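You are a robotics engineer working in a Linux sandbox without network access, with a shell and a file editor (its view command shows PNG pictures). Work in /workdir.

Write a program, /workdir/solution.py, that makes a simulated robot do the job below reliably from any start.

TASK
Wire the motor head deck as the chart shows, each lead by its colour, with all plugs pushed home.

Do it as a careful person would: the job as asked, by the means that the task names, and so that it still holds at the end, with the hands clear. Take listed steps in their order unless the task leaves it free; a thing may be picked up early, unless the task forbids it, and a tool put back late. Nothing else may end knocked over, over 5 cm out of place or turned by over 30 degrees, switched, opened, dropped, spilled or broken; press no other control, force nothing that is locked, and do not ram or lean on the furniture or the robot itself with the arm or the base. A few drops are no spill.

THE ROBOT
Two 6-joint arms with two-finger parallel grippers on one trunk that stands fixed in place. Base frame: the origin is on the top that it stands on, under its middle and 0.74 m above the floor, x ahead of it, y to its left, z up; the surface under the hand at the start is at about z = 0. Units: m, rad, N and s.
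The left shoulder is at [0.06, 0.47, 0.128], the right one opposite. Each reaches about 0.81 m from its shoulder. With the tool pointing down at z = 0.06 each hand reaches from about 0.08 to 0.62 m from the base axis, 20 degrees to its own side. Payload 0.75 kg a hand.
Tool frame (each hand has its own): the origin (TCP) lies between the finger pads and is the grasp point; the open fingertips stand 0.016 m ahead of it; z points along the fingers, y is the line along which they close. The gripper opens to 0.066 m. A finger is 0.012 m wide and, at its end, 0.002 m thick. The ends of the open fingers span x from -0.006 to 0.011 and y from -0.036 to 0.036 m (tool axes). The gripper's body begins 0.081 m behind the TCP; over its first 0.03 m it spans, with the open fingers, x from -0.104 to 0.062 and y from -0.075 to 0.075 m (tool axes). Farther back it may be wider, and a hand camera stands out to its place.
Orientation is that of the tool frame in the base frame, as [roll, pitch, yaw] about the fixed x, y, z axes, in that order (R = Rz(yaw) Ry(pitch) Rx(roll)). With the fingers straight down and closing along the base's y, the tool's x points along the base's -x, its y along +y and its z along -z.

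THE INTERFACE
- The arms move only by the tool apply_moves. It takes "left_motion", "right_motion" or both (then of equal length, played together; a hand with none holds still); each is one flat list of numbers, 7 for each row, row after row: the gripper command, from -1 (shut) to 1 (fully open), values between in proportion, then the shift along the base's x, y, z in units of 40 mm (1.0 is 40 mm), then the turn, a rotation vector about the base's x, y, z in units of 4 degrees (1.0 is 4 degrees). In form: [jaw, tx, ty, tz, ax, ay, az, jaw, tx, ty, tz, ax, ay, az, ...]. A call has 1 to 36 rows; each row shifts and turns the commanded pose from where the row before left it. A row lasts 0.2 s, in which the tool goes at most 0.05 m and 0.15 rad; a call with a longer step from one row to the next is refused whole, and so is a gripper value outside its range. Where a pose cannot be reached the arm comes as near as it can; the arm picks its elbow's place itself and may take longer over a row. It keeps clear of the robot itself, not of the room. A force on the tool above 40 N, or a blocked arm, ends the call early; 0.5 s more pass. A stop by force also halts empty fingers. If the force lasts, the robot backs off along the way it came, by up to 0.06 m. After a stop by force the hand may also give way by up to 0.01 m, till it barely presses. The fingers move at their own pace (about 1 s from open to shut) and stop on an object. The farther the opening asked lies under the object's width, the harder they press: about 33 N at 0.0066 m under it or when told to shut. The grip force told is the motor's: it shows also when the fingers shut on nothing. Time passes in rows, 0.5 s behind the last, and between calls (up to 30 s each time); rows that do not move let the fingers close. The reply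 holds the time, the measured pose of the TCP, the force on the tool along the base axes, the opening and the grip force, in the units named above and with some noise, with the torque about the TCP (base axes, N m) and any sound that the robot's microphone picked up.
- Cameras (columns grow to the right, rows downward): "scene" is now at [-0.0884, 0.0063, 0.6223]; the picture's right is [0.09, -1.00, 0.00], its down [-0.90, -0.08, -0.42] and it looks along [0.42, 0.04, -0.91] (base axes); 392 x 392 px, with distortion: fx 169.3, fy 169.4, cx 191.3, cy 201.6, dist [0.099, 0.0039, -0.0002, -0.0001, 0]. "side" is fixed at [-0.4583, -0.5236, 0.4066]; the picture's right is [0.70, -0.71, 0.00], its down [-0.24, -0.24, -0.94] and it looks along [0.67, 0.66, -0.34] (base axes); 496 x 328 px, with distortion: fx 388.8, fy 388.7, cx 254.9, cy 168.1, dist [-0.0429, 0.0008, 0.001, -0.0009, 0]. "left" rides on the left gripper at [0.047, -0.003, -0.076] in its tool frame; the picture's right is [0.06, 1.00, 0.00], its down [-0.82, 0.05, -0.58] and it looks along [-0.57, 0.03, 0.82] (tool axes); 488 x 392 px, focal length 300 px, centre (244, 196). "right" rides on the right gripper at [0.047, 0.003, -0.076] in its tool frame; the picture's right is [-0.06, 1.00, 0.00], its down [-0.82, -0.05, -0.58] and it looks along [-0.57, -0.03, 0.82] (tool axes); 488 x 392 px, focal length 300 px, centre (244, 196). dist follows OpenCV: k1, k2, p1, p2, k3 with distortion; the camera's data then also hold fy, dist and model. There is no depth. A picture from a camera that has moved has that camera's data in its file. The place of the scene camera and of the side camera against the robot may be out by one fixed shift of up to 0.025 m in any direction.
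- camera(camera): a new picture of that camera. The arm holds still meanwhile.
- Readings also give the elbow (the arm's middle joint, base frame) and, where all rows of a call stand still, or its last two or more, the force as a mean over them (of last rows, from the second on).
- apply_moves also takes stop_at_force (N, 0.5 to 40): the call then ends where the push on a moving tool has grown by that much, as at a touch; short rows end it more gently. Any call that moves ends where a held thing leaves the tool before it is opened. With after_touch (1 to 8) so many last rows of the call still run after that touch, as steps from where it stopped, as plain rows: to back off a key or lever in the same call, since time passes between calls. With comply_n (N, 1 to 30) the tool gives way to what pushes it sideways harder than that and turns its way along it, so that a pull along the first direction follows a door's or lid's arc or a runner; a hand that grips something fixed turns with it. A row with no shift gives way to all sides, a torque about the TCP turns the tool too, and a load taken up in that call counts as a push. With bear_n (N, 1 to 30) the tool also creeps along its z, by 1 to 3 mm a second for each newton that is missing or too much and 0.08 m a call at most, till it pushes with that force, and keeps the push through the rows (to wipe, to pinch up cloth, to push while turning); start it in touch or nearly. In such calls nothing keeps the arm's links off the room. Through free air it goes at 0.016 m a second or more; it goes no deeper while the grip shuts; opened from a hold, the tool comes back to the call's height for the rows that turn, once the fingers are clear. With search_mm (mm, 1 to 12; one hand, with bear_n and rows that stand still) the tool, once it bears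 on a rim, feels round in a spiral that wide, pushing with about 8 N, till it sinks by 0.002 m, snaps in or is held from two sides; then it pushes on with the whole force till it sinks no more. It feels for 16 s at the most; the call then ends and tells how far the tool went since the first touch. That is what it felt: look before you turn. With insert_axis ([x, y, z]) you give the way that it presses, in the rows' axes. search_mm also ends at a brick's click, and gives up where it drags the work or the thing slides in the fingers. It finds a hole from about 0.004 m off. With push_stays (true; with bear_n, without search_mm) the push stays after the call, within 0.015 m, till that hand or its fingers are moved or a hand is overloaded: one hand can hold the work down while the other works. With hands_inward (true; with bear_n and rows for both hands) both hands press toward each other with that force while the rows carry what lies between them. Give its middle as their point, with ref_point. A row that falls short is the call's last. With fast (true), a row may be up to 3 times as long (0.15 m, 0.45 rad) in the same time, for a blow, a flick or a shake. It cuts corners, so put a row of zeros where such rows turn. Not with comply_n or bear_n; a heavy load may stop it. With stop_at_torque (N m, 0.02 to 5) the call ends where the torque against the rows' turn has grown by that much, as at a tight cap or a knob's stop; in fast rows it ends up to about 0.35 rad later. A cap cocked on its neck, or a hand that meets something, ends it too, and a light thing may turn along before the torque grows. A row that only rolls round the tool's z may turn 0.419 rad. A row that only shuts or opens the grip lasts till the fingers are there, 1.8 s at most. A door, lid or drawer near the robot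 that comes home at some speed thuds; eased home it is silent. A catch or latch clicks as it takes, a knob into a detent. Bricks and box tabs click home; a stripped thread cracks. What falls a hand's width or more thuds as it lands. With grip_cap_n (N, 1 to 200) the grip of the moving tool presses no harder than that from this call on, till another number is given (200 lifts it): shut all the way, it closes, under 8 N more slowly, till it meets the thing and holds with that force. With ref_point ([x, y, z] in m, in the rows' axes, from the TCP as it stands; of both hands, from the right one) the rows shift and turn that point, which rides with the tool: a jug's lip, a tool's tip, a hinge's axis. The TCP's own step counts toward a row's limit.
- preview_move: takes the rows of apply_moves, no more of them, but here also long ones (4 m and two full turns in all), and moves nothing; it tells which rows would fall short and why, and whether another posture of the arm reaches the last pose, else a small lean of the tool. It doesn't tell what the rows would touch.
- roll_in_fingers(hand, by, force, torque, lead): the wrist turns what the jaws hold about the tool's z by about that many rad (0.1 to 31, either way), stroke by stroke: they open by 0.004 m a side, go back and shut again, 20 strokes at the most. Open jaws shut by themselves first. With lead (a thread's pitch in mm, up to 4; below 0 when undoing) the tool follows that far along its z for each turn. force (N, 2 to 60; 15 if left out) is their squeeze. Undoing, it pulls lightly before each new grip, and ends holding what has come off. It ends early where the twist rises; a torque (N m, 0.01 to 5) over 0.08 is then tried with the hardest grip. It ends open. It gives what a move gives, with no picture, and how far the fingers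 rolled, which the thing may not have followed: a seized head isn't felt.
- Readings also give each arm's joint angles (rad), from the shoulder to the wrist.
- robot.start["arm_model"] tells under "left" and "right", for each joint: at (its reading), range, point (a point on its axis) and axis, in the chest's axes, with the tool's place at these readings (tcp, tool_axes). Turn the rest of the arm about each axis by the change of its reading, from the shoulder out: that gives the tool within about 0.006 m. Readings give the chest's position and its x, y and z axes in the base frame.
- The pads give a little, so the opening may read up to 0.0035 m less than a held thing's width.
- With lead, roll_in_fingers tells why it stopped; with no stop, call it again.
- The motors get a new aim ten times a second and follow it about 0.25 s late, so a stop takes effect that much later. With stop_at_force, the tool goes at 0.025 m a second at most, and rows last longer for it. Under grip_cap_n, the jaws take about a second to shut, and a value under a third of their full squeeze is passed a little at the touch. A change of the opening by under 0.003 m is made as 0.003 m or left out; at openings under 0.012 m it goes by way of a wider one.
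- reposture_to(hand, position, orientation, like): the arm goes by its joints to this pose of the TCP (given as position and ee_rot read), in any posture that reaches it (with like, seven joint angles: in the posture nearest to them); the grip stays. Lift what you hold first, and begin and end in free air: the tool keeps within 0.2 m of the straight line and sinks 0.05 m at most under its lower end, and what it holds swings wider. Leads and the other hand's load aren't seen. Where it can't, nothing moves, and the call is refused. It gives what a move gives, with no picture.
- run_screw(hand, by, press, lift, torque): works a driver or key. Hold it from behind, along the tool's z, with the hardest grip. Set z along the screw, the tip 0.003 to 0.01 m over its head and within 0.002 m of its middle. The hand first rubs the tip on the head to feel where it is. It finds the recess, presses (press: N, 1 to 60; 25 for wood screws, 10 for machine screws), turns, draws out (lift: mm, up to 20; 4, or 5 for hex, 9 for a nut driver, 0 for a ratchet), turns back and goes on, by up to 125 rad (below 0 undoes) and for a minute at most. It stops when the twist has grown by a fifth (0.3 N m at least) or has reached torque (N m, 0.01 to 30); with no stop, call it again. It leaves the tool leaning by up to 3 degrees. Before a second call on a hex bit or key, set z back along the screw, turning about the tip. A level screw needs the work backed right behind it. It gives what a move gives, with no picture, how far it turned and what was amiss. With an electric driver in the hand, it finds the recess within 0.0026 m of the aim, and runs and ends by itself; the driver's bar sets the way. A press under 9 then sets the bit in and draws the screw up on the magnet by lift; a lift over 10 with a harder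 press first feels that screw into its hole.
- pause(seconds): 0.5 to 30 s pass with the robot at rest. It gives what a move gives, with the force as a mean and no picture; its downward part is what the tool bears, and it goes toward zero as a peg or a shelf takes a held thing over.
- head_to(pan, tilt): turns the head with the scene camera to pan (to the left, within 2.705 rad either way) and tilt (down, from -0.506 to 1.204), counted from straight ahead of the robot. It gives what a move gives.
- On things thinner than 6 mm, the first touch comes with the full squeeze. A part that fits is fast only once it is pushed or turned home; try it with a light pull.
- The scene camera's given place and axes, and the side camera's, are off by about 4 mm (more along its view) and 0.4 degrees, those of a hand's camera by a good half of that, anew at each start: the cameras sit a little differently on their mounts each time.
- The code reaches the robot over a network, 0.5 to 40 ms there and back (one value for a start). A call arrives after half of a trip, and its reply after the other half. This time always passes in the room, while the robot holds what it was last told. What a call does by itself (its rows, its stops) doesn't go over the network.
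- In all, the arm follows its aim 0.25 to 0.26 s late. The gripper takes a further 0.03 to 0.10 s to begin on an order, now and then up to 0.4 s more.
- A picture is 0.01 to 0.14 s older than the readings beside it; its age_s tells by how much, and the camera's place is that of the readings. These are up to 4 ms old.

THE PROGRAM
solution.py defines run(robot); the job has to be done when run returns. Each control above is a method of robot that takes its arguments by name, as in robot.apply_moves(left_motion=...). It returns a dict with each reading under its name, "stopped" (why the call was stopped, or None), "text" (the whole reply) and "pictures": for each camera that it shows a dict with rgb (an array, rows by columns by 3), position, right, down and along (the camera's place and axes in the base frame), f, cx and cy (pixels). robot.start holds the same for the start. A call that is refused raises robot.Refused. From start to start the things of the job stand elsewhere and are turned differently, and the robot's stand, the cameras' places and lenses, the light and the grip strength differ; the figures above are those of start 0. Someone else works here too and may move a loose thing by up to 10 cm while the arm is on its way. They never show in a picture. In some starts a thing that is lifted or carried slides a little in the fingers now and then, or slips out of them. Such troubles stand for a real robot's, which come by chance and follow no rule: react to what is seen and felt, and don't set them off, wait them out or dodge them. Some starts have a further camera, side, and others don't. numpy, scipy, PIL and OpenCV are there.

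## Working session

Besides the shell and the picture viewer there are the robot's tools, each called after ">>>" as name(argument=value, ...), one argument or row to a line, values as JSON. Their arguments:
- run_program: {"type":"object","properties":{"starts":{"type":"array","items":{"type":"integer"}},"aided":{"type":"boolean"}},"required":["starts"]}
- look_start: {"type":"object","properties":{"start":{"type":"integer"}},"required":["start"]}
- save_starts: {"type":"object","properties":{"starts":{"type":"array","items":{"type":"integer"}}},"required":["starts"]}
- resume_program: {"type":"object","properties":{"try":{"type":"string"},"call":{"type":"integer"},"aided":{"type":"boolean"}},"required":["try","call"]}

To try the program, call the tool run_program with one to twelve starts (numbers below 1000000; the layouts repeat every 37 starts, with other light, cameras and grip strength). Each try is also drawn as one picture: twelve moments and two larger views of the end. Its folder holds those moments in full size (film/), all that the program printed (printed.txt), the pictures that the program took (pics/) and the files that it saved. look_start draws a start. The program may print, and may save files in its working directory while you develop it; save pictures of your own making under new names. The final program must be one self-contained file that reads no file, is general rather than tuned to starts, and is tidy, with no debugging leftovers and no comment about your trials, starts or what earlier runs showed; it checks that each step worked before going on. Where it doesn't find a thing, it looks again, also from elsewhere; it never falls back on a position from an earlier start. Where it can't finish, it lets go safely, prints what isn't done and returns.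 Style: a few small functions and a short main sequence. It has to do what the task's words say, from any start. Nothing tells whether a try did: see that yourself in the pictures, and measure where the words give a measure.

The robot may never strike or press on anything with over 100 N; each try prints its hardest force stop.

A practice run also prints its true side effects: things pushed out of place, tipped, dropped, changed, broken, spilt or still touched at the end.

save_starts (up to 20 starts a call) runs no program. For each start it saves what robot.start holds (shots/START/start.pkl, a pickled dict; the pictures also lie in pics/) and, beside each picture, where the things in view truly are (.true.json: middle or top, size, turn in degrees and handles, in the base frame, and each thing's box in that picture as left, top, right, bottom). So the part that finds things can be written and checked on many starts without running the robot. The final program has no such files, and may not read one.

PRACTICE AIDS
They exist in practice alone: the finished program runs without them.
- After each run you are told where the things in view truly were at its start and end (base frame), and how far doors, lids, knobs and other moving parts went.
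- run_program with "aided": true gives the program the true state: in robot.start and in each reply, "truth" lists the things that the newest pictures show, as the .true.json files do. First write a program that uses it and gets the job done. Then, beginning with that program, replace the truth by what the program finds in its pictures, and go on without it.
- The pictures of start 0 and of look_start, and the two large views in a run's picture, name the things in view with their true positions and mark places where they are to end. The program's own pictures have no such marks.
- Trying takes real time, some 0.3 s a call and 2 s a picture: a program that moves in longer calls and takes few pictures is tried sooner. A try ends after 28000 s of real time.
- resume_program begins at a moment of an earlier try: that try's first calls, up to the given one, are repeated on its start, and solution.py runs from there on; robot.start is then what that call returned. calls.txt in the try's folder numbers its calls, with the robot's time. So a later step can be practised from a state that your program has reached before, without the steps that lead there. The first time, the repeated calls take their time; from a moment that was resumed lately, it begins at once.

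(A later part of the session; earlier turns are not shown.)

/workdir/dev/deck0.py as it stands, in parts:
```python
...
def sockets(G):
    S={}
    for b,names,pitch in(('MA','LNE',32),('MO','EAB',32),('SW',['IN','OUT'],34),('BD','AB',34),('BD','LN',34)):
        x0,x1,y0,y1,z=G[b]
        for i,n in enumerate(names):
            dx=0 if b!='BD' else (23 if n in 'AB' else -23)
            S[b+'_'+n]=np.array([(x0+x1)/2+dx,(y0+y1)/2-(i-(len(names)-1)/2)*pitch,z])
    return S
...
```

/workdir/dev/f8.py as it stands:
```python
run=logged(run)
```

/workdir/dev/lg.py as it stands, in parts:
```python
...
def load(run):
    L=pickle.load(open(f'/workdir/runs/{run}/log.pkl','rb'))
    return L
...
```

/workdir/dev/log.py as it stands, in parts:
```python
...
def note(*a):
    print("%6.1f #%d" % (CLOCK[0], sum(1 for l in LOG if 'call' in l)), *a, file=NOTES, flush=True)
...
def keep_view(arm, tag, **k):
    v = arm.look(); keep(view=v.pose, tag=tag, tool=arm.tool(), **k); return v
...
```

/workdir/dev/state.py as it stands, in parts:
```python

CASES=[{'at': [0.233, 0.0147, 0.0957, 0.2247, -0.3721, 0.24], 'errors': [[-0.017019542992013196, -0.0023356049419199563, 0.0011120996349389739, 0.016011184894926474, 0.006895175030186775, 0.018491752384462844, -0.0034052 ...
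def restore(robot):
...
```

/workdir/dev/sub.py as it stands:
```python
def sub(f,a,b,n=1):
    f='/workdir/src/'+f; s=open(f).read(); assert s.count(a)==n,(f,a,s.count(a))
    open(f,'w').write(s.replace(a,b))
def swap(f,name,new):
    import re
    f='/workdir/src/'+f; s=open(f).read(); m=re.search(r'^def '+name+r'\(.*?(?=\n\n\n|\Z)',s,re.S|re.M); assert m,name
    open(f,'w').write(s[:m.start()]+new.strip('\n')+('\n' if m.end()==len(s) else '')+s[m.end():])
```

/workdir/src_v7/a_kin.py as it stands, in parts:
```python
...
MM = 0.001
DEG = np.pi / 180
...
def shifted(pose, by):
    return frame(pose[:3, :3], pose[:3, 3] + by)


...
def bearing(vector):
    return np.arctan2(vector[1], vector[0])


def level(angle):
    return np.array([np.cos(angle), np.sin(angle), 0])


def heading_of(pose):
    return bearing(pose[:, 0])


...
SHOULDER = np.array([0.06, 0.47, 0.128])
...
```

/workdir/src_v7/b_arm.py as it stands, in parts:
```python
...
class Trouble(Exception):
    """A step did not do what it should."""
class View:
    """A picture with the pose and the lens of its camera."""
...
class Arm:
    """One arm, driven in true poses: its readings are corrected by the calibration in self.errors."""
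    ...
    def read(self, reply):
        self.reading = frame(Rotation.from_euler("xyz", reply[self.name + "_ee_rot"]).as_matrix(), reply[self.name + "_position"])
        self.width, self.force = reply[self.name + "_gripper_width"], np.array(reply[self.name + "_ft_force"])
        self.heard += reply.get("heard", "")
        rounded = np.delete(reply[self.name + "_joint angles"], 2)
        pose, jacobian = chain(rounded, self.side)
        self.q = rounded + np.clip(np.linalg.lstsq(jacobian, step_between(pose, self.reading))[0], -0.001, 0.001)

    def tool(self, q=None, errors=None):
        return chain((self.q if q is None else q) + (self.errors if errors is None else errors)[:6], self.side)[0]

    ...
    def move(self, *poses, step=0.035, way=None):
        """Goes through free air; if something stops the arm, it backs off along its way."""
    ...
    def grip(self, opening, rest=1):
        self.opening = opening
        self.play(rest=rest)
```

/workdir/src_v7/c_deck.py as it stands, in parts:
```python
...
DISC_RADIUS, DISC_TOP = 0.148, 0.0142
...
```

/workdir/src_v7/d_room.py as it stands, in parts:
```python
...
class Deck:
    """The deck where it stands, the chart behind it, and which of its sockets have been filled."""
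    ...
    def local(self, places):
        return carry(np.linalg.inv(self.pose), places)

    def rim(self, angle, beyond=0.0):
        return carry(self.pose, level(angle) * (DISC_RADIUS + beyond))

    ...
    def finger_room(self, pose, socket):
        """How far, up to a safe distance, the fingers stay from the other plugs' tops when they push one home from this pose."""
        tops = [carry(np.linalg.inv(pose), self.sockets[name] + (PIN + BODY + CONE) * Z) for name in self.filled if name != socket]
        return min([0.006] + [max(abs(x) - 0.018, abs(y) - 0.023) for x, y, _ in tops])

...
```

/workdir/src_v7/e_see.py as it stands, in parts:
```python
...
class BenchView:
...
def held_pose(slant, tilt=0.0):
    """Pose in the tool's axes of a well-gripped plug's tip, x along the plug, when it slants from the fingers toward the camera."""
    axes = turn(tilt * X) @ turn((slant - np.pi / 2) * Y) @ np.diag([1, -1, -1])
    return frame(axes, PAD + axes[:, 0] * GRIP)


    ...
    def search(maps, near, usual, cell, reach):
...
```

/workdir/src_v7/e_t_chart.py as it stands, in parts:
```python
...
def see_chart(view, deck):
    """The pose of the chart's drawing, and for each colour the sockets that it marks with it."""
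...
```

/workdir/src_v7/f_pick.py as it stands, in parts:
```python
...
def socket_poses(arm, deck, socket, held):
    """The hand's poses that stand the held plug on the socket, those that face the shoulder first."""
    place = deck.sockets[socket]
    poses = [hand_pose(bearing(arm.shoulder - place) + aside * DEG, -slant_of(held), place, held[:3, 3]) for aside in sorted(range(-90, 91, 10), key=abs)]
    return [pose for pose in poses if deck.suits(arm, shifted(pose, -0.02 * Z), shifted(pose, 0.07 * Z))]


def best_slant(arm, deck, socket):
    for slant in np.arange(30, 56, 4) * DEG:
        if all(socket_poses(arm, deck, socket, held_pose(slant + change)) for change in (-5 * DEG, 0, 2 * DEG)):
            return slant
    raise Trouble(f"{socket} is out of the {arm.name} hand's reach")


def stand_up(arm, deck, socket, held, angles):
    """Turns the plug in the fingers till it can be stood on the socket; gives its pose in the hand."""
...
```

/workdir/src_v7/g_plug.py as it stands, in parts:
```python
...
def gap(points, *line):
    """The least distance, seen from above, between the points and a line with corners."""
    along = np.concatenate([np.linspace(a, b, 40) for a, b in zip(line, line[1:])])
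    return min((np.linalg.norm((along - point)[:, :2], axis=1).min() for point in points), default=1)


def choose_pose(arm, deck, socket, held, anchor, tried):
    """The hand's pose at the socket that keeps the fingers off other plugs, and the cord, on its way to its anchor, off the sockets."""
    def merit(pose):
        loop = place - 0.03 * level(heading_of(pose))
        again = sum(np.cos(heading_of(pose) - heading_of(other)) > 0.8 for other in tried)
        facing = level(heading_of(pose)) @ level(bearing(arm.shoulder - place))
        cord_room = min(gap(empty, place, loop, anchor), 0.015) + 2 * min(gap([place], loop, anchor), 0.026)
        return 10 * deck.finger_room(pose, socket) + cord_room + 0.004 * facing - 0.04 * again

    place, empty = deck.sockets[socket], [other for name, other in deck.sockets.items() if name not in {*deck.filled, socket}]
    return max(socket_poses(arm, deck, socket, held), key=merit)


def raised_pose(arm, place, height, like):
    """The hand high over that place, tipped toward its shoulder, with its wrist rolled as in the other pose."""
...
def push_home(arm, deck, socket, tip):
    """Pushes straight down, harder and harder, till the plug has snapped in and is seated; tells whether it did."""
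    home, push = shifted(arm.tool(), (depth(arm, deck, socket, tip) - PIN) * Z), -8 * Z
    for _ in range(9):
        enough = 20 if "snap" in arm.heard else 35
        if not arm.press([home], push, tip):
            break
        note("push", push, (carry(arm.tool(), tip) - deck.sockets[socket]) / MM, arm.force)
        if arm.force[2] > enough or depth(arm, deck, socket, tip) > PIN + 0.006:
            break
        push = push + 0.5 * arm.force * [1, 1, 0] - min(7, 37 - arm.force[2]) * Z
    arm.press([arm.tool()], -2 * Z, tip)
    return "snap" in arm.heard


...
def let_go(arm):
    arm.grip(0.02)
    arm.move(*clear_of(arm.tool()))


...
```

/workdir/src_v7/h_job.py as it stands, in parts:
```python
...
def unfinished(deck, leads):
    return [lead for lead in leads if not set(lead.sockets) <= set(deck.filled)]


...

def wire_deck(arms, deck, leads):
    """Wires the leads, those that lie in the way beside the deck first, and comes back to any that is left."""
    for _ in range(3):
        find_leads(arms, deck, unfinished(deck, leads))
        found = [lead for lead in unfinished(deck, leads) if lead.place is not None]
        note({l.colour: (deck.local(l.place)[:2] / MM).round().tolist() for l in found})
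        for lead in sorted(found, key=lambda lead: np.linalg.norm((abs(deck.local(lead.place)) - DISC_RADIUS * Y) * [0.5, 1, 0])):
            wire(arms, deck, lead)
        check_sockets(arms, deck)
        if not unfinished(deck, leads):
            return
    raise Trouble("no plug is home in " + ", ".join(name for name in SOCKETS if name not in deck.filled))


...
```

View /workdir/tmp/a.png

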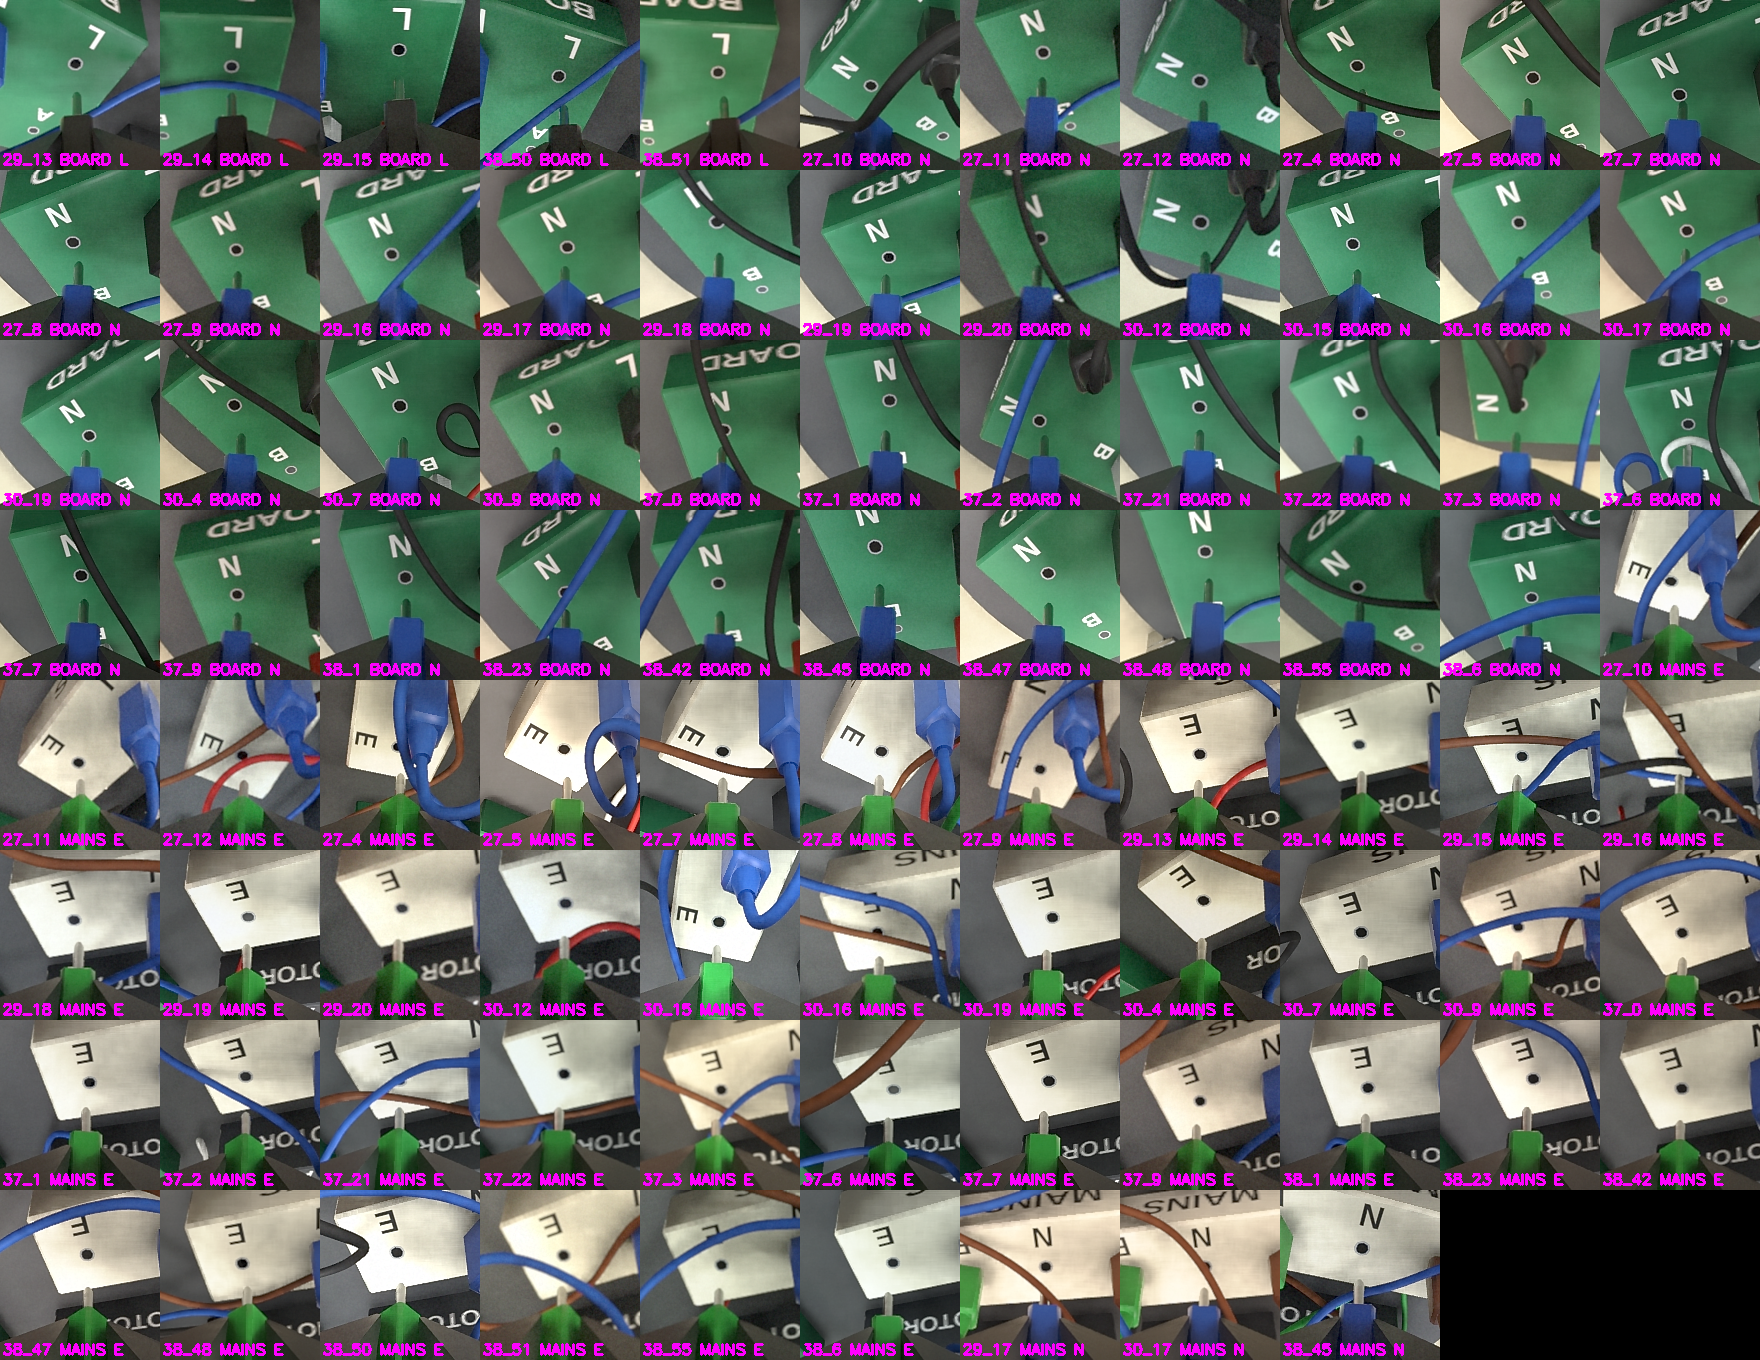

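```bash
cd /workdir/dev && cat > e40.py <<'EOF'
from sub import *
swap('g_plug.py','choose_pose','''
def choose_pose(arm, deck, socket, held, anchor, tried):
    """The hand's pose at the socket that keeps the fingers off other plugs, and the cord, on its way to its anchor, behind them and off the sockets."""
    def merit(pose):
        ahead = level(heading_of(pose))
        loop, again = place - 0.03 * ahead, sum(ahead @ level(heading_of(other)) > 0.8 for other in tried)
        cord_room = min(gap(empty, place, loop, anchor), 0.015) + 2 * min(gap([place], loop, anchor), 0.026)
        trailing = min(ahead @ level(bearing(place - anchor)), 0.5)
        strain = (1 - ahead @ level(bearing(arm.shoulder - place))) ** 2
        return 10 * deck.finger_room(pose, socket) + cord_room + 0.012 * (trailing - strain) - 0.04 * again

    place, empty = deck.sockets[socket], [other for name, other in deck.sockets.items() if name not in {*deck.filled, socket}]
    return max(socket_poses(arm, deck, socket, held), key=merit)
''')
swap('f_pick.py','best_slant','''
def best_slant(arm, deck, socket):
    """A small slant of the plug in the fingers, well among those at which the hand can stand it on the socket."""
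    slants = [slant for slant in np.arange(22, 58, 2) * DEG if socket_poses(arm, deck, socket, held_pose(slant))]
    if not slants:
        raise Trouble(f"{socket} is out of the {arm.name} hand's reach")
    return min(slants[0] + 8 * DEG, np.mean(slants))
''')
sub('h_job.py','''def wire_deck(arms, deck, leads):
    """Wires the leads, those that lie in the way beside the deck first, and comes back to any that is left."""
''','''def in_order(deck, leads):
    """The side of the longest lead, whose cord will lie over most sockets, comes last; on each side, what lies in the way comes first."""
    def rank(lead):
        x, y, _ = deck.local(lead.place)
        return y * deck.local(max(leads, key=lambda other: other.length).place)[1] > 0, np.hypot(x / 2, abs(y) - DISC_RADIUS)

    return sorted(leads, key=rank)


def wire_deck(arms, deck, leads):
    """Wires the leads, and comes back to any that is left."""
''')
sub('h_job.py','''        found = [lead for lead in unfinished(deck, leads) if lead.place is not None]
        note({l.colour: (deck.local(l.place)[:2] / MM).round().tolist() for l in found})
        for lead in sorted(found, key=lambda lead: np.linalg.norm((abs(deck.local(lead.place)) - DISC_RADIUS * Y) * [0.5, 1, 0])):
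''','''        note({l.colour: (deck.local(l.place)[:2] / MM).round().tolist() for l in leads if l.place is not None})
        for lead in in_order(deck, [lead for lead in unfinished(deck, leads) if lead.place is not None]):
''')
EOF
cp -r ../src /tmp/src_before; python3 e40.py
cat > t96.py <<'EOF'
# offline: slant targets and chosen headings per layout, old and new
from data import *
import collections,re
old={}; exec(re.search(r'^def best_slant.*?(?=\n\n\n)',open('/tmp/src_before/f_pick.py').read(),re.S|re.M).group(0).replace('best_slant','old_slant'),globals())
exec(re.search(r'^def choose_pose.*?(?=\n\n\n)',open('/tmp/src_before/g_plug.py').read(),re.S|re.M).group(0).replace('choose_pose','old_pose'),globals())
PLAN=[(-1,'BOARD L','SWITCH OUT'),(-1,'BOARD A','MOTOR A'),(-1,'BOARD B','MOTOR B'),(1,'MAINS L','SWITCH IN'),(1,'MAINS N','BOARD N'),(1,'MOTOR E','MAINS E')]
T=collections.defaultdict(list); seen=set()
for r in sorted(glob.glob('/workdir/runs/03[78]_*')):
    name=r.split('/')[-1]; L=load(name); c=[l for l in L if 'deck' in l][0]; deck=Deck(c['deck'])
    key=tuple((deck.middle[:2]*50).round())
    if key in seen: continue
    seen.add(key)
    for i,l in enumerate(L):
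        if l.get('tag')=='chart' and not l.get('end'):
            v=View(pic(L[i-1])); v.pose=l['view']; deck.chart=see_chart(v,deck)[0]
    w=lambda a:int(round(np.degrees(a+np.pi)%360-180))
    for side,a,b in PLAN:
        arm=Arm.__new__(Arm); arm.side=side; arm.name='x'; arm.shoulder=SHOULDER*[1,side,1]; arm.errors=c['errors'][side<0]
        for s,anchor in ((a,deck.rim(100*DEG*side,0.08)),(b,deck.sockets[a])):
            s0,s1=old_slant(arm,deck,s),best_slant(arm,deck,s); place=deck.sockets[s]
            p0,p1=old_pose(arm,deck,s,held_pose(s0),anchor,[]),choose_pose(arm,deck,s,held_pose(s1),anchor,[])
            T[s].append((w(s0),w(s1),*(w(bearing(anchor-place)-heading_of(p)) for p in (p0,p1)),*(w(heading_of(p)-bearing(arm.shoulder-place)) for p in (p0,p1))))
            deck.filled[s]=p1
    print(deck.middle[:2].round(2),end=' ')
print()
for s,v in T.items():
    print(s); 
    for n,k in (('slant',0),('anchor',2),('aside',4)): print('   %-7s'%n,' '.join('%4d>%-4d'%(x[k],x[k+1]) for x in v))
EOF
python3 t96.py
```

```text
[0.25 0.05] [0.34 0.1 ] [ 0.33 -0.  ] [ 0.24 -0.  ] [ 0.29 -0.05] [ 0.29 -0.05] [0.29 0.05] [ 0.28 -0.05] 
BOARD L
   slant     30>30     30>30     30>30     30>30     30>30     30>30     30>30     30>30  
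   anchor    76>76     73>83     77>87     76>76     76>86     76>86     70>80     74>84  
   aside    -60>-60   -50>-60   -50>-60   -60>-60   -50>-60   -50>-60   -50>-60   -50>-60 
SWITCH OUT
   slant     30>30     30>30     30>30     30>30     30>30     30>30     30>30     30>30  
   anchor    91>101    90>120    92>122    91>121    90>120    89>119    96>116    88>118 
   aside    -20>-30   -10>-40   -10>-40   -20>-50   -10>-40   -10>-40   -20>-40   -10>-40 
BOARD A
   slant     30>30     30>30     30>30     30>30     30>30     30>30     30>30     30>30  
   anchor    86>86     72>72     87>87     87>87     87>87     86>86     90>90     95>85  
   aside    -80>-80   -60>-60   -70>-70   -80>-80   -70>-70   -70>-70   -80>-80   -80>-70 
MOTOR A
   slant     30>30     46>47     30>30     30>30     30>30     30>30     30>32     30>30  
   anchor    63>63     39>49     72>72     83>83     81>81     81>81     46>56     80>80  
   aside    -50>-50   -20>-30   -50>-50   -70>-70   -60>-60   -60>-60   -30>-40   -60>-60 
BOARD B
   slant     30>30     30>30     30>30     30>30     30>30     30>30     30>30     30>30  
   anchor    73>73     70>70     75>75     75>75     75>75     75>75     78>78     73>73  
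   aside    -70>-70   -60>-60   -60>-60   -70>-70   -60>-60   -60>-60   -70>-70   -60>-60 
MOTOR B
   slant     30>30     38>40     30>30     30>30     30>30     30>30     30>30     30>30  
   anchor    74>74     50>50     73>83     75>75     73>83     73>83     68>68     81>81  
   aside    -60>-60   -30>-30   -50>-60   -60>-60   -50>-60   -50>-60   -50>-50   -60>-60 
MAINS L
   slant     30>30     30>30     30>30     30>30     30>30     30>30     30>30     30>30  
   anchor   -77>-87   -72>-102  -74>-94   -81>-81   -75>-85   -75>-85   -71>-91   -75>-85 
   aside     50>60     30>60     40>60     60>60     50>60     50>60     40>60     50>60  
SWITCH IN
   slant     30>30     30>30     30>30     30>30     30>30     30>30     30>30     30>30  
   anchor   -77>-107  -80>-120  -76>-116  -74>-94   -79>-109  -79>-109  -82>-112  -79>-109
   aside     30>60     20>60     20>60     30>50     30>60     30>60     30>60     30>60  
MAINS N
   slant     30>30     30>30     30>30     30>30     30>30     30>30     30>30     30>30  
   anchor   -74>-84   -78>-98   -72>-92   -69>-79   -73>-83   -74>-84   -69>-89   -74>-84 
   aside     50>60     40>60     40>60     50>60     50>60     50>60     40>60     50>60  
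BOARD N
   slant     30>30     30>30     30>30     30>30     30>32     30>32     30>30     30>32  
   anchor   -74>-84   -74>-94   -70>-70   -71>-81   -44>-54   -45>-55   -77>-87   -44>-54 
   aside     60>70     50>70     50>50     60>70     30>40     30>40     60>70     30>40  
MOTOR E
   slant     30>30     30>30     30>30     30>30     30>30     30>30     30>30     30>30  
   anchor   -77>-77   -70>-80   -72>-72   -71>-71   -74>-74   -74>-74   -71>-71   -74>-74 
   aside     70>70     50>60     60>60     70>70     70>70     70>70     60>60     70>70  
MAINS E
   slant     30>30     30>30     30>30     30>30     30>30     30>30     30>30     30>30  
   anchor  -128>-128 -131>-131 -125>-125 -123>-123 -127>-127 -128>-128 -122>-122 -128>-128
   aside     50>50     40>40     40>40     50>50     50>50     50>50     40>40     50>50  
```

```bash
cd /workdir/dev && cat > e41.py <<'EOF'
from sub import *
sub('g_plug.py','''    arm.grip(0.02)
    arm.move(*clear_of''','''    arm.grip(0.02)
    keep_view(arm, "released")
    arm.move(*clear_of''')
sub('g_plug.py','''    home, push = shifted(arm.tool(), (depth''','''    keep_view(arm, "entered", socket=socket, colour=arm.colour)
    home, push = shifted(arm.tool(), (depth''')
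EOF
python3 e41.py; cd ..; ./build.sh dev/log.py dev/f8.py
```

```text
(no output)
```

>>> run_program(
  starts=[37,39,40,44,46,49,53,87,92,43],
  aided=true,
)

```text
start 37: the program ran to its end; ended at 905 s after 656 calls; force stops 0; side effects: none; picture: runs/043_start37/film.png
truly, at the start (base frame, m): brown lead middle [0.376, 0.249, 0.002]; brown bullet plug middle [0.283, 0.264, 0.006], turned -101.0 degrees; brown bullet plug middle [0.297, 0.227, 0.006], turned -101.0 degrees; black lead middle [0.302, -0.116, 0.009]; black bullet plug middle [0.207, -0.13, 0.006], turned -76.0 degrees; black bullet plug middle [0.234, -0.158, 0.006], turned -76.0 degrees; blue lead middle [0.183, 0.203, 0.01]; blue bullet plug middle [0.082, 0.234, 0.006], turned -105.0 degrees; blue bullet plug middle [0.093, 0.196, 0.006], turned -105.0 degrees; green lead middle [0.286, 0.391, 0.002]; green bullet plug middle [0.204, 0.445, 0.006], turned -114.0 degrees; green bullet plug middle [0.208, 0.406, 0.006], turned -114.0 degrees; red lead middle [0.19, -0.198, 0.002]; red bullet plug middle [0.089, -0.157, 0.006], turned -103.0 degrees; red bullet plug middle [0.1, -0.195, 0.006], turned -103.0 degrees; white lead middle [0.148, -0.273, 0.002]
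truly, at the end (base frame, m): brown lead middle [0.158, 0.122, 0.069]; brown bullet plug middle [0.198, 0.154, 0.05], turned -84.0 degrees; brown bullet plug middle [0.138, 0.067, 0.054], turned -65.0 degrees; black lead middle [0.185, 0.033, 0.068]; black bullet plug middle [0.138, 0.033, 0.054], turned -81.0 degrees; black bullet plug middle [0.208, -0.005, 0.05], turned -59.0 degrees; blue lead middle [0.194, 0.027, 0.066]; blue bullet plug middle [0.198, 0.122, 0.05], turned 135.0 degrees; blue bullet plug middle [0.208, -0.039, 0.05], turned -3.0 degrees; green lead middle [0.229, 0.086, 0.108]; green bullet plug middle [0.27, 0.138, 0.064], turned -86.0 degrees; red lead middle [0.238, 0.07, 0.084]; red bullet plug middle [0.27, 0.106, 0.064], turned 110.0 degrees; red bullet plug middle [0.254, -0.005, 0.05], turned -82.0 degrees; white lead middle [0.283, 0.055, 0.071]; white bullet plug middle [0.254, -0.039, 0.05], turned -84.0 degrees
The black lead needs another try: the fingers may have caught a cord with the plug.
chart moved [0. 0. 0.]
Done: every plug has snapped home as the chart shows.
wall 1565 cpu 43

start 39: the program ran to its end; ended at 2020 s after 1511 calls; force stops 1, the hardest at 40 N; side effects: none; picture: runs/043_start39/film.png
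truly, at the start (base frame, m): brown lead middle [0.31, 0.202, 0.002]; brown bullet plug middle [0.213, 0.222, 0.006], turned -93.0 degrees; brown bullet plug middle [0.231, 0.188, 0.006], turned -93.0 degrees; black lead middle [0.238, -0.143, 0.002]; black bullet plug middle [0.143, -0.11, 0.006], turned -90.0 degrees; black bullet plug middle [0.163, -0.144, 0.006], turned -90.0 degrees; blue lead middle [0.453, 0.25, 0.002]; blue bullet plug middle [0.365, 0.314, 0.006], turned -118.0 degrees; blue bullet plug middle [0.367, 0.274, 0.006], turned -118.0 degrees; green lead middle [0.263, 0.337, 0.002]; green bullet plug middle [0.175, 0.291, 0.006], turned -54.0 degrees; green bullet plug middle [0.212, 0.276, 0.006], turned -54.0 degrees; red lead middle [0.242, -0.349, 0.002]; red bullet plug middle [0.168, -0.268, 0.006], turned -129.0 degrees; red bullet plug middle [0.162, -0.307, 0.006], turned -129.0 degrees; white lead middle [0.431, -0.315, 0.002]
truly, at the end (base frame, m): brown lead middle [0.291, 0.038, 0.07]; brown bullet plug middle [0.238, 0.017, 0.054], turned -142.0 degrees; brown bullet plug middle [0.298, 0.104, 0.05], turned -90.0 degrees; black lead middle [0.253, -0.043, 0.05]; black bullet plug middle [0.308, -0.055, 0.05], turned 49.0 degrees; black bullet plug middle [0.238, -0.017, 0.054], turned 120.0 degrees; blue lead middle [0.302, -0.031, 0.085]; blue bullet plug middle [0.308, -0.089, 0.05], turned 73.0 degrees; blue bullet plug middle [0.298, 0.072, 0.05], turned -79.0 degrees; green lead middle [0.341, 0.097, 0.073]; green bullet plug middle [0.298, 0.04, 0.05], turned -155.0 degrees; green bullet plug middle [0.37, 0.088, 0.064], turned -80.0 degrees; red lead middle [0.311, 0.022, 0.066]; red bullet plug middle [0.37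, 0.056, 0.064], turned 110.0 degrees; red bullet plug middle [0.354, -0.055, 0.051], turned -90.0 degrees; white lead middle [0.388, -0.027, 0.066]
The red lead needs another try: the right arm was stopped on its way.
The blue lead needs another try: the plug was not made out in the fingers.
The blue lead needs another try: the fingers may have caught a cord with the plug.
The blue lead needs another try: the fingers may have caught a cord with the plug.
The blue lead needs another try: the fingers may have caught a cord with the plug.
The blue lead needs another try: the fingers may have caught a cord with the plug.
chart moved [-6.  0.  7.]
Done: every plug has snapped home as the chart shows.
wall 3808 cpu 81

start 40: the program ran to its end; ended at 1643 s after 1207 calls; force stops 0; side effects: none; picture: runs/043_start40/film.png
truly, at the start (base frame, m): brown lead middle [0.276, 0.13, 0.002]; brown bullet plug middle [0.183, 0.161, 0.006], turned -101.0 degrees; brown bullet plug middle [0.196, 0.124, 0.006], turned -101.0 degrees; black lead middle [0.24, -0.264, 0.002]; black bullet plug middle [0.15, -0.224, 0.006], turned -105.0 degrees; black bullet plug middle [0.16, -0.262, 0.006], turned -105.0 degrees; blue lead middle [0.202, 0.157, 0.003]; blue bullet plug middle [0.11, 0.162, 0.006], turned -112.0 degrees; blue bullet plug middle [0.116, 0.123, 0.006], turned -112.0 degrees; green lead middle [0.273, 0.304, 0.002]; green bullet plug middle [0.179, 0.333, 0.006], turned -98.0 degrees; green bullet plug middle [0.194, 0.297, 0.006], turned -98.0 degrees; red lead middle [0.385, -0.331, 0.002]; red bullet plug middle [0.277, -0.319, 0.006], turned -88.0 degrees; red bullet plug middle [0.298, -0.352, 0.006], turned -88.0 degrees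; white lead middle [0.364, -0.491, 0.002]
truly, at the end (base frame, m): brown lead middle [0.233, 0.009, 0.074]; brown bullet plug middle [0.248, 0.054, 0.05], turned 178.0 degrees; brown bullet plug middle [0.188, -0.033, 0.054], turned 75.0 degrees; black lead middle [0.209, -0.076, 0.064]; black bullet plug middle [0.188, -0.067, 0.056], turned 123.0 degrees; black bullet plug middle [0.258, -0.105, 0.05], turned 51.0 degrees; blue lead middle [0.24, -0.073, 0.066]; blue bullet plug middle [0.258, -0.139, 0.05], turned 138.0 degrees; blue bullet plug middle [0.248, 0.022, 0.05], turned -88.0 degrees; green lead middle [0.29, 0.047, 0.082]; green bullet plug middle [0.248, -0.01, 0.05], turned 163.0 degrees; green bullet plug middle [0.32, 0.038, 0.064], turned -88.0 degrees; red lead middle [0.333, -0.009, 0.083]; red bullet plug middle [0.304, -0.105, 0.05], turned -92.0 degrees; red bullet plug middle [0.32, 0.006, 0.064], turned -45.0 degrees; white lead middle [0.335, -0.045, 0.071]
The brown lead needs another try: the fingers may have caught a cord with the plug.
The brown lead needs another try: the fingers may have caught a cord with the plug.
The brown lead needs another try: the fingers may have caught a cord with the plug.
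The blue lead needs another try: the plug does not sit in the fingers as needed.
The blue lead needs another try: the plug does not sit in the fingers as needed.
The blue lead needs another try: the plug does not sit in the fingers as needed.
The blue lead needs another try: the fingers met something beside it.
The blue lead needs another try: the fingers met something beside it.
The blue lead needs another try: the fingers met something beside it.
The green lead needs another try: the left arm was stopped on its way.
chart moved [-1.  4.  0.]
Done: every plug has snapped home as the chart shows.
wall 2789 cpu 65

start 44: the program ran to its end; ended at 910 s after 712 calls; force stops 0; side effects: none; picture: runs/043_start44/film.png
truly, at the start (base frame, m): brown lead middle [0.353, 0.184, 0.002]; brown bullet plug middle [0.255, 0.194, 0.006], turned -87.0 degrees; brown bullet plug middle [0.277, 0.161, 0.006], turned -87.0 degrees; black lead middle [0.437, -0.221, 0.002]; black bullet plug middle [0.345, -0.183, 0.006], turned -103.0 degrees; black bullet plug middle [0.357, -0.221, 0.006], turned -103.0 degrees; blue lead middle [0.328, 0.312, 0.002]; blue bullet plug middle [0.219, 0.312, 0.006], turned -82.0 degrees; blue bullet plug middle [0.244, 0.281, 0.006], turned -82.0 degrees; green lead middle [0.373, 0.442, 0.002]; green bullet plug middle [0.275, 0.429, 0.006], turned -74.0 degrees; green bullet plug middle [0.303, 0.402, 0.006], turned -74.0 degrees; red lead middle [0.217, -0.162, 0.002]; red bullet plug middle [0.108, -0.155, 0.006], turned -85.0 degrees; red bullet plug middle [0.131, -0.188, 0.006], turned -85.0 degrees; white lead middle [0.284, -0.245, 0.002]
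truly, at the end (base frame, m): brown lead middle [0.258, 0.038, 0.075]; brown bullet plug middle [0.298, 0.104, 0.05], turned -87.0 degrees; brown bullet plug middle [0.238, 0.017, 0.054], turned -9.0 degrees; black lead middle [0.256, -0.001, 0.078]; black bullet plug middle [0.308, -0.055, 0.05], turned -99.0 degrees; black bullet plug middle [0.238, -0.017, 0.054], turned -61.0 degrees; blue lead middle [0.345, 0.002, 0.087]; blue bullet plug middle [0.308, -0.089, 0.05], turned 164.0 degrees; blue bullet plug middle [0.298, 0.072, 0.05], turned -78.0 degrees; green lead middle [0.333, 0.038, 0.113]; green bullet plug middle [0.37, 0.088, 0.064], turned -80.0 degrees; green bullet plug middle [0.298, 0.04, 0.05], turned 69.0 degrees; red lead middle [0.37, -0.024, 0.075]; red bullet plug middle [0.37, 0.056, 0.064], turned 100.0 degrees; red bullet plug middle [0.354, -0.055, 0.05], turned -94.0 degrees; white lead middle [0.399, -0.035, 0.062]
chart moved [0. 0. 0.]
Done: every plug has snapped home as the chart shows.
wall 1575 cpu 43

start 46: the program ran to its end; ended at 877 s after 638 calls; force stops 0; side effects: none; picture: runs/043_start46/film.png
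truly, at the start (base frame, m): brown lead middle [0.18, 0.18, 0.002]; brown bullet plug middle [0.093, 0.221, 0.006], turned -113.0 degrees; brown bullet plug middle [0.098, 0.182, 0.006], turned -113.0 degrees; black lead middle [0.118, -0.184, 0.002]; black bullet plug middle [0.022, -0.163, 0.006], turned -93.0 degrees; black bullet plug middle [0.04, -0.198, 0.006], turned -93.0 degrees; blue lead middle [0.182, 0.264, 0.002]; blue bullet plug middle [0.093, 0.327, 0.006], turned -117.0 degrees; blue bullet plug middle [0.096, 0.287, 0.006], turned -117.0 degrees; green lead middle [0.301, 0.356, 0.002]; green bullet plug middle [0.206, 0.384, 0.006], turned -98.0 degrees; green bullet plug middle [0.222, 0.348, 0.006], turned -98.0 degrees; red lead middle [0.359, -0.296, 0.002]; red bullet plug middle [0.254, -0.268, 0.006], turned -97.0 degrees; red bullet plug middle [0.27, -0.304, 0.006], turned -97.0 degrees; white lead middle [0.319, -0.396, 0.002]
truly, at the end (base frame, m): brown lead middle [0.188, 0.038, 0.057]; brown bullet plug middle [0.138, 0.017, 0.054], turned 139.0 degrees; brown bullet plug middle [0.198, 0.104, 0.05], turned 132.0 degrees; black lead middle [0.167, -0.055, 0.055]; black bullet plug middle [0.138, -0.017, 0.054], turned 121.0 degrees; black bullet plug middle [0.208, -0.055, 0.052], turned 50.0 degrees; blue lead middle [0.217, 0.016, 0.074]; blue bullet plug middle [0.198, 0.072, 0.05], turned -80.0 degrees; blue bullet plug middle [0.208, -0.089, 0.05], turned -96.0 degrees; green lead middle [0.222, 0.036, 0.095]; green bullet plug middle [0.27, 0.088, 0.064], turned -90.0 degrees; green bullet plug middle [0.198, 0.04, 0.05], turned 22.0 degrees; red lead middle [0.283, 0.043, 0.083]; red bullet plug middle [0.254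, -0.055, 0.05], turned -84.0 degrees; red bullet plug middle [0.27, 0.056, 0.064], turned -51.0 degrees; white lead middle [0.284, 0.005, 0.071]
chart moved [0. 0. 0.]
Done: every plug has snapped home as the chart shows.
wall 1473 cpu 41

start 49: the program ran to its end; ended at 959 s after 711 calls; force stops 0; side effects: none; picture: runs/043_start49/film.png
truly, at the start (base frame, m): brown lead middle [0.366, 0.123, 0.002]; brown bullet plug middle [0.278, 0.156, 0.006], turned -112.0 degrees; brown bullet plug middle [0.283, 0.117, 0.006], turned -112.0 degrees; black lead middle [0.259, -0.213, 0.002]; black bullet plug middle [0.16, -0.208, 0.006], turned -67.0 degrees; black bullet plug middle [0.192, -0.231, 0.006], turned -67.0 degrees; blue lead middle [0.214, 0.163, 0.002]; blue bullet plug middle [0.116, 0.169, 0.006], turned -105.0 degrees; blue bullet plug middle [0.127, 0.131, 0.006], turned -105.0 degrees; green lead middle [0.404, 0.359, 0.002]; green bullet plug middle [0.305, 0.363, 0.006], turned -83.0 degrees; green bullet plug middle [0.329, 0.331, 0.006], turned -83.0 degrees; red lead middle [0.246, -0.301, 0.002]; red bullet plug middle [0.137, -0.301, 0.006], turned -82.0 degrees; red bullet plug middle [0.161, -0.332, 0.006], turned -82.0 degrees; white lead middle [0.383, -0.363, 0.002]
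truly, at the end (base frame, m): brown lead middle [0.243, -0.015, 0.066]; brown bullet plug middle [0.248, 0.054, 0.05], turned -95.0 degrees; brown bullet plug middle [0.188, -0.033, 0.054], turned -61.0 degrees; black lead middle [0.218, -0.081, 0.056]; black bullet plug middle [0.188, -0.067, 0.054], turned -58.0 degrees; black bullet plug middle [0.258, -0.105, 0.05], turned -109.0 degrees; blue lead middle [0.268, -0.047, 0.058]; blue bullet plug middle [0.248, 0.022, 0.05], turned -85.0 degrees; blue bullet plug middle [0.258, -0.139, 0.05], turned -120.0 degrees; green lead middle [0.265, -0.012, 0.092]; green bullet plug middle [0.32, 0.038, 0.064], turned -88.0 degrees; green bullet plug middle [0.248, -0.01, 0.05], turned -20.0 degrees; red lead middle [0.3, -0.01, 0.078]; red bullet plug middle [0.32, 0.006, 0.064], turned 91.0 degrees; red bullet plug middle [0.304, -0.105, 0.05], turned -94.0 degrees; white lead middle [0.335, -0.045, 0.071]
chart moved [0. 0. 0.]
Done: every plug has snapped home as the chart shows.
wall 1611 cpu 41

start 53: the program ran to its end; ended at 913 s after 705 calls; force stops 0; side effects: none; picture: runs/043_start53/film.png
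truly, at the start (base frame, m): brown lead middle [0.402, 0.33, 0.002]; brown bullet plug middle [0.305, 0.348, 0.006], turned -91.0 degrees; brown bullet plug middle [0.324, 0.313, 0.006], turned -91.0 degrees; black lead middle [0.334, -0.132, 0.002]; black bullet plug middle [0.236, -0.117, 0.006], turned -89.0 degrees; black bullet plug middle [0.257, -0.151, 0.006], turned -89.0 degrees; blue lead middle [0.305, 0.44, 0.002]; blue bullet plug middle [0.204, 0.403, 0.006], turned -62.0 degrees; blue bullet plug middle [0.236, 0.381, 0.006], turned -62.0 degrees; green lead middle [0.408, 0.51, 0.002]; green bullet plug middle [0.31, 0.5, 0.006], turned -75.0 degrees; green bullet plug middle [0.338, 0.471, 0.006], turned -73.0 degrees; red lead middle [0.224, -0.07, 0.002]; red bullet plug middle [0.116, -0.052, 0.006], turned -91.0 degrees; red bullet plug middle [0.135, -0.086, 0.006], turned -91.0 degrees; white lead middle [0.284, -0.331, 0.002]
truly, at the end (base frame, m): brown lead middle [0.297, 0.133, 0.063]; brown bullet plug middle [0.238, 0.117, 0.054], turned -135.0 degrees; brown bullet plug middle [0.298, 0.204, 0.05], turned -78.0 degrees; black lead middle [0.27, 0.103, 0.066]; black bullet plug middle [0.308, 0.045, 0.05], turned -84.0 degrees; black bullet plug middle [0.238, 0.083, 0.054], turned -56.0 degrees; blue lead middle [0.321, 0.095, 0.055]; blue bullet plug middle [0.308, 0.011, 0.05], turned 98.0 degrees; blue bullet plug middle [0.298, 0.172, 0.05], turned -80.0 degrees; green lead middle [0.341, 0.201, 0.088]; green bullet plug middle [0.298, 0.14, 0.05], turned 165.0 degrees; green bullet plug middle [0.37, 0.188, 0.064], turned -71.0 degrees; red lead middle [0.387, 0.134, 0.066]; red bullet plug middle [0.354, 0.045, 0.05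], turned -89.0 degrees; red bullet plug middle [0.37, 0.156, 0.064], turned -12.0 degrees; white lead middle [0.362, 0.084, 0.068]
chart moved [ 7.  0. -5.]
Done: every plug has snapped home as the chart shows.
wall 1537 cpu 41

start 87: the program ran to its end; ended at 941 s after 704 calls; force stops 0; side effects: none; picture: runs/043_start87/film.png
truly, at the start (base frame, m): brown lead middle [0.41, 0.181, 0.002]; brown bullet plug middle [0.311, 0.181, 0.006], turned -81.0 degrees; brown bullet plug middle [0.336, 0.151, 0.006], turned -81.0 degrees; black lead middle [0.191, -0.189, 0.002]; black bullet plug middle [0.101, -0.146, 0.006], turned -91.0 degrees; black bullet plug middle [0.12, -0.18, 0.006], turned -91.0 degrees; blue lead middle [0.262, 0.139, 0.002]; blue bullet plug middle [0.157, 0.17, 0.006], turned -98.0 degrees; blue bullet plug middle [0.172, 0.134, 0.006], turned -98.0 degrees; green lead middle [0.254, 0.245, 0.002]; green bullet plug middle [0.161, 0.278, 0.006], turned -100.0 degrees; green bullet plug middle [0.175, 0.241, 0.006], turned -100.0 degrees; red lead middle [0.204, -0.289, 0.002]; red bullet plug middle [0.097, -0.31, 0.006], turned -71.0 degrees; red bullet plug middle [0.127, -0.336, 0.006], turned -71.0 degrees; white lead middle [0.382, -0.428, 0.002]
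truly, at the end (base frame, m): brown lead middle [0.197, -0.003, 0.076]; brown bullet plug middle [0.248, 0.054, 0.05], turned -84.0 degrees; brown bullet plug middle [0.188, -0.033, 0.054], turned -15.0 degrees; black lead middle [0.217, -0.081, 0.06]; black bullet plug middle [0.188, -0.067, 0.054], turned -56.0 degrees; black bullet plug middle [0.258, -0.105, 0.05], turned -99.0 degrees; blue lead middle [0.245, -0.043, 0.058]; blue bullet plug middle [0.258, -0.139, 0.05], turned -121.0 degrees; blue bullet plug middle [0.248, 0.022, 0.05], turned 134.0 degrees; green lead middle [0.275, -0.013, 0.105]; green bullet plug middle [0.32, 0.038, 0.064], turned -88.0 degrees; green bullet plug middle [0.248, -0.01, 0.05], turned 72.0 degrees; red lead middle [0.338, -0.018, 0.064]; red bullet plug middle [0.304, -0.105, 0.05], turned -93.0 degrees; red bullet plug middle [0.32, 0.006, 0.064], turned 1.0 degrees; white lead middle [0.335, -0.045, 0.071]
The black lead needs another try: the fingers may have caught a cord with the plug.
The blue lead needs another try: the plug does not sit in the fingers as needed.
chart moved [0. 0. 0.]
Done: every plug has snapped home as the chart shows.
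wall 1517 cpu 45

start 92: the program ran to its end; ended at 875 s after 625 calls; force stops 0; side effects: none; picture: runs/043_start92/film.png
truly, at the start (base frame, m): brown lead middle [0.306, 0.13, 0.002]; brown bullet plug middle [0.21, 0.154, 0.006], turned -95.0 degrees; brown bullet plug middle [0.227, 0.119, 0.006], turned -95.0 degrees; black lead middle [0.364, -0.207, 0.009]; black bullet plug middle [0.273, -0.238, 0.006], turned -66.0 degrees; black bullet plug middle [0.305, -0.261, 0.006], turned -66.0 degrees; blue lead middle [0.212, 0.218, 0.002]; blue bullet plug middle [0.103, 0.225, 0.006], turned -85.0 degrees; blue bullet plug middle [0.126, 0.193, 0.006], turned -85.0 degrees; green lead middle [0.342, 0.29, 0.002]; green bullet plug middle [0.251, 0.328, 0.006], turned -104.0 degrees; green bullet plug middle [0.262, 0.291, 0.006], turned -104.0 degrees; red lead middle [0.297, -0.272, 0.002]; red bullet plug middle [0.195, -0.311, 0.006], turned -61.0 degrees; red bullet plug middle [0.229, -0.331, 0.006], turned -61.0 degrees; white lead middle [0.379, -0.439, 0.002]
truly, at the end (base frame, m): brown lead middle [0.21, 0.003, 0.057]; brown bullet plug middle [0.248, 0.054, 0.05], turned 147.0 degrees; brown bullet plug middle [0.188, -0.033, 0.054], turned -15.0 degrees; black lead middle [0.226, -0.108, 0.062]; black bullet plug middle [0.258, -0.105, 0.05], turned 43.0 degrees; black bullet plug middle [0.188, -0.067, 0.054], turned -55.0 degrees; blue lead middle [0.263, -0.047, 0.067]; blue bullet plug middle [0.248, 0.022, 0.05], turned -86.0 degrees; blue bullet plug middle [0.258, -0.14, 0.051], turned 180.0 degrees; green lead middle [0.274, -0.014, 0.092]; green bullet plug middle [0.32, 0.038, 0.064],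 turned -88.0 degrees; green bullet plug middle [0.248, -0.01, 0.05], turned 26.0 degrees; red lead middle [0.333, -0.007, 0.083]; red bullet plug middle [0.304, -0.105, 0.05], turned -93.0 degrees; red bullet plug middle [0.32, 0.006, 0.064], turned -48.0 degrees; white lead middle [0.335, -0.045, 0.071]
chart moved [0. 2. 0.]
Done: every plug has snapped home as the chart shows.
wall 1478 cpu 42

start 43: the program ran to its end; ended at 884 s after 648 calls; force stops 0; side effects: none; picture: runs/043_start43/film.png
truly, at the start (base frame, m): brown lead middle [0.271, 0.239, 0.004]; brown bullet plug middle [0.175, 0.244, 0.006], turned -87.0 degrees; brown bullet plug middle [0.194, 0.214, 0.006], turned -84.0 degrees; black lead middle [0.207, -0.141, 0.003]; black bullet plug middle [0.132, -0.073, 0.006], turned -124.0 degrees; black bullet plug middle [0.133, -0.115, 0.006], turned -123.0 degrees; blue lead middle [0.309, 0.288, 0.003]; blue bullet plug middle [0.201, 0.313, 0.006], turned -95.0 degrees; blue bullet plug middle [0.222, 0.281, 0.006], turned -99.0 degrees; green lead middle [0.377, 0.324, 0.002]; green bullet plug middle [0.292, 0.374, 0.006], turned -112.0 degrees; green bullet plug middle [0.297, 0.335, 0.006], turned -111.0 degrees; red lead middle [0.25, -0.19, 0.003]; red bullet plug middle [0.141, -0.192, 0.006], turned -81.0 degrees; red bullet plug middle [0.166, -0.222, 0.006], turned -81.0 degrees; white lead middle [0.384, -0.243, 0.002]
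truly, at the end (base frame, m): brown lead middle [0.26, 0.089, 0.066]; brown bullet plug middle [0.298, 0.104, 0.05], turned -85.0 degrees; brown bullet plug middle [0.238, 0.017, 0.054], turned -8.0 degrees; black lead middle [0.265, -0.048, 0.055]; black bullet plug middle [0.238, -0.017, 0.054], turned -63.0 degrees; black bullet plug middle [0.308, -0.055, 0.05], turned -100.0 degrees; blue lead middle [0.294, -0.007, 0.055]; blue bullet plug middle [0.298, 0.072, 0.052], turned 149.0 degrees; blue bullet plug middle [0.308, -0.089, 0.05], turned -105.0 degrees; green lead middle [0.323, 0.038, 0.087]; green bullet plug middle [0.37, 0.088, 0.064], turned -79.0 degrees; green bullet plug middle [0.298, 0.04, 0.05], turned 15.0 degrees; red lead middle [0.387, 0.004, 0.066]; red bullet plug middle [0.354, -0.055, 0.05], turned 86.0 degrees; red bullet plug middle [0.37, 0.055, 0.064], turned 118.0 degrees; white lead middle [0.378, 0.009, 0.085]
chart moved [0. 0. 0.]
Done: every plug has snapped home as the chart shows.
wall 1588 cpu 43
```

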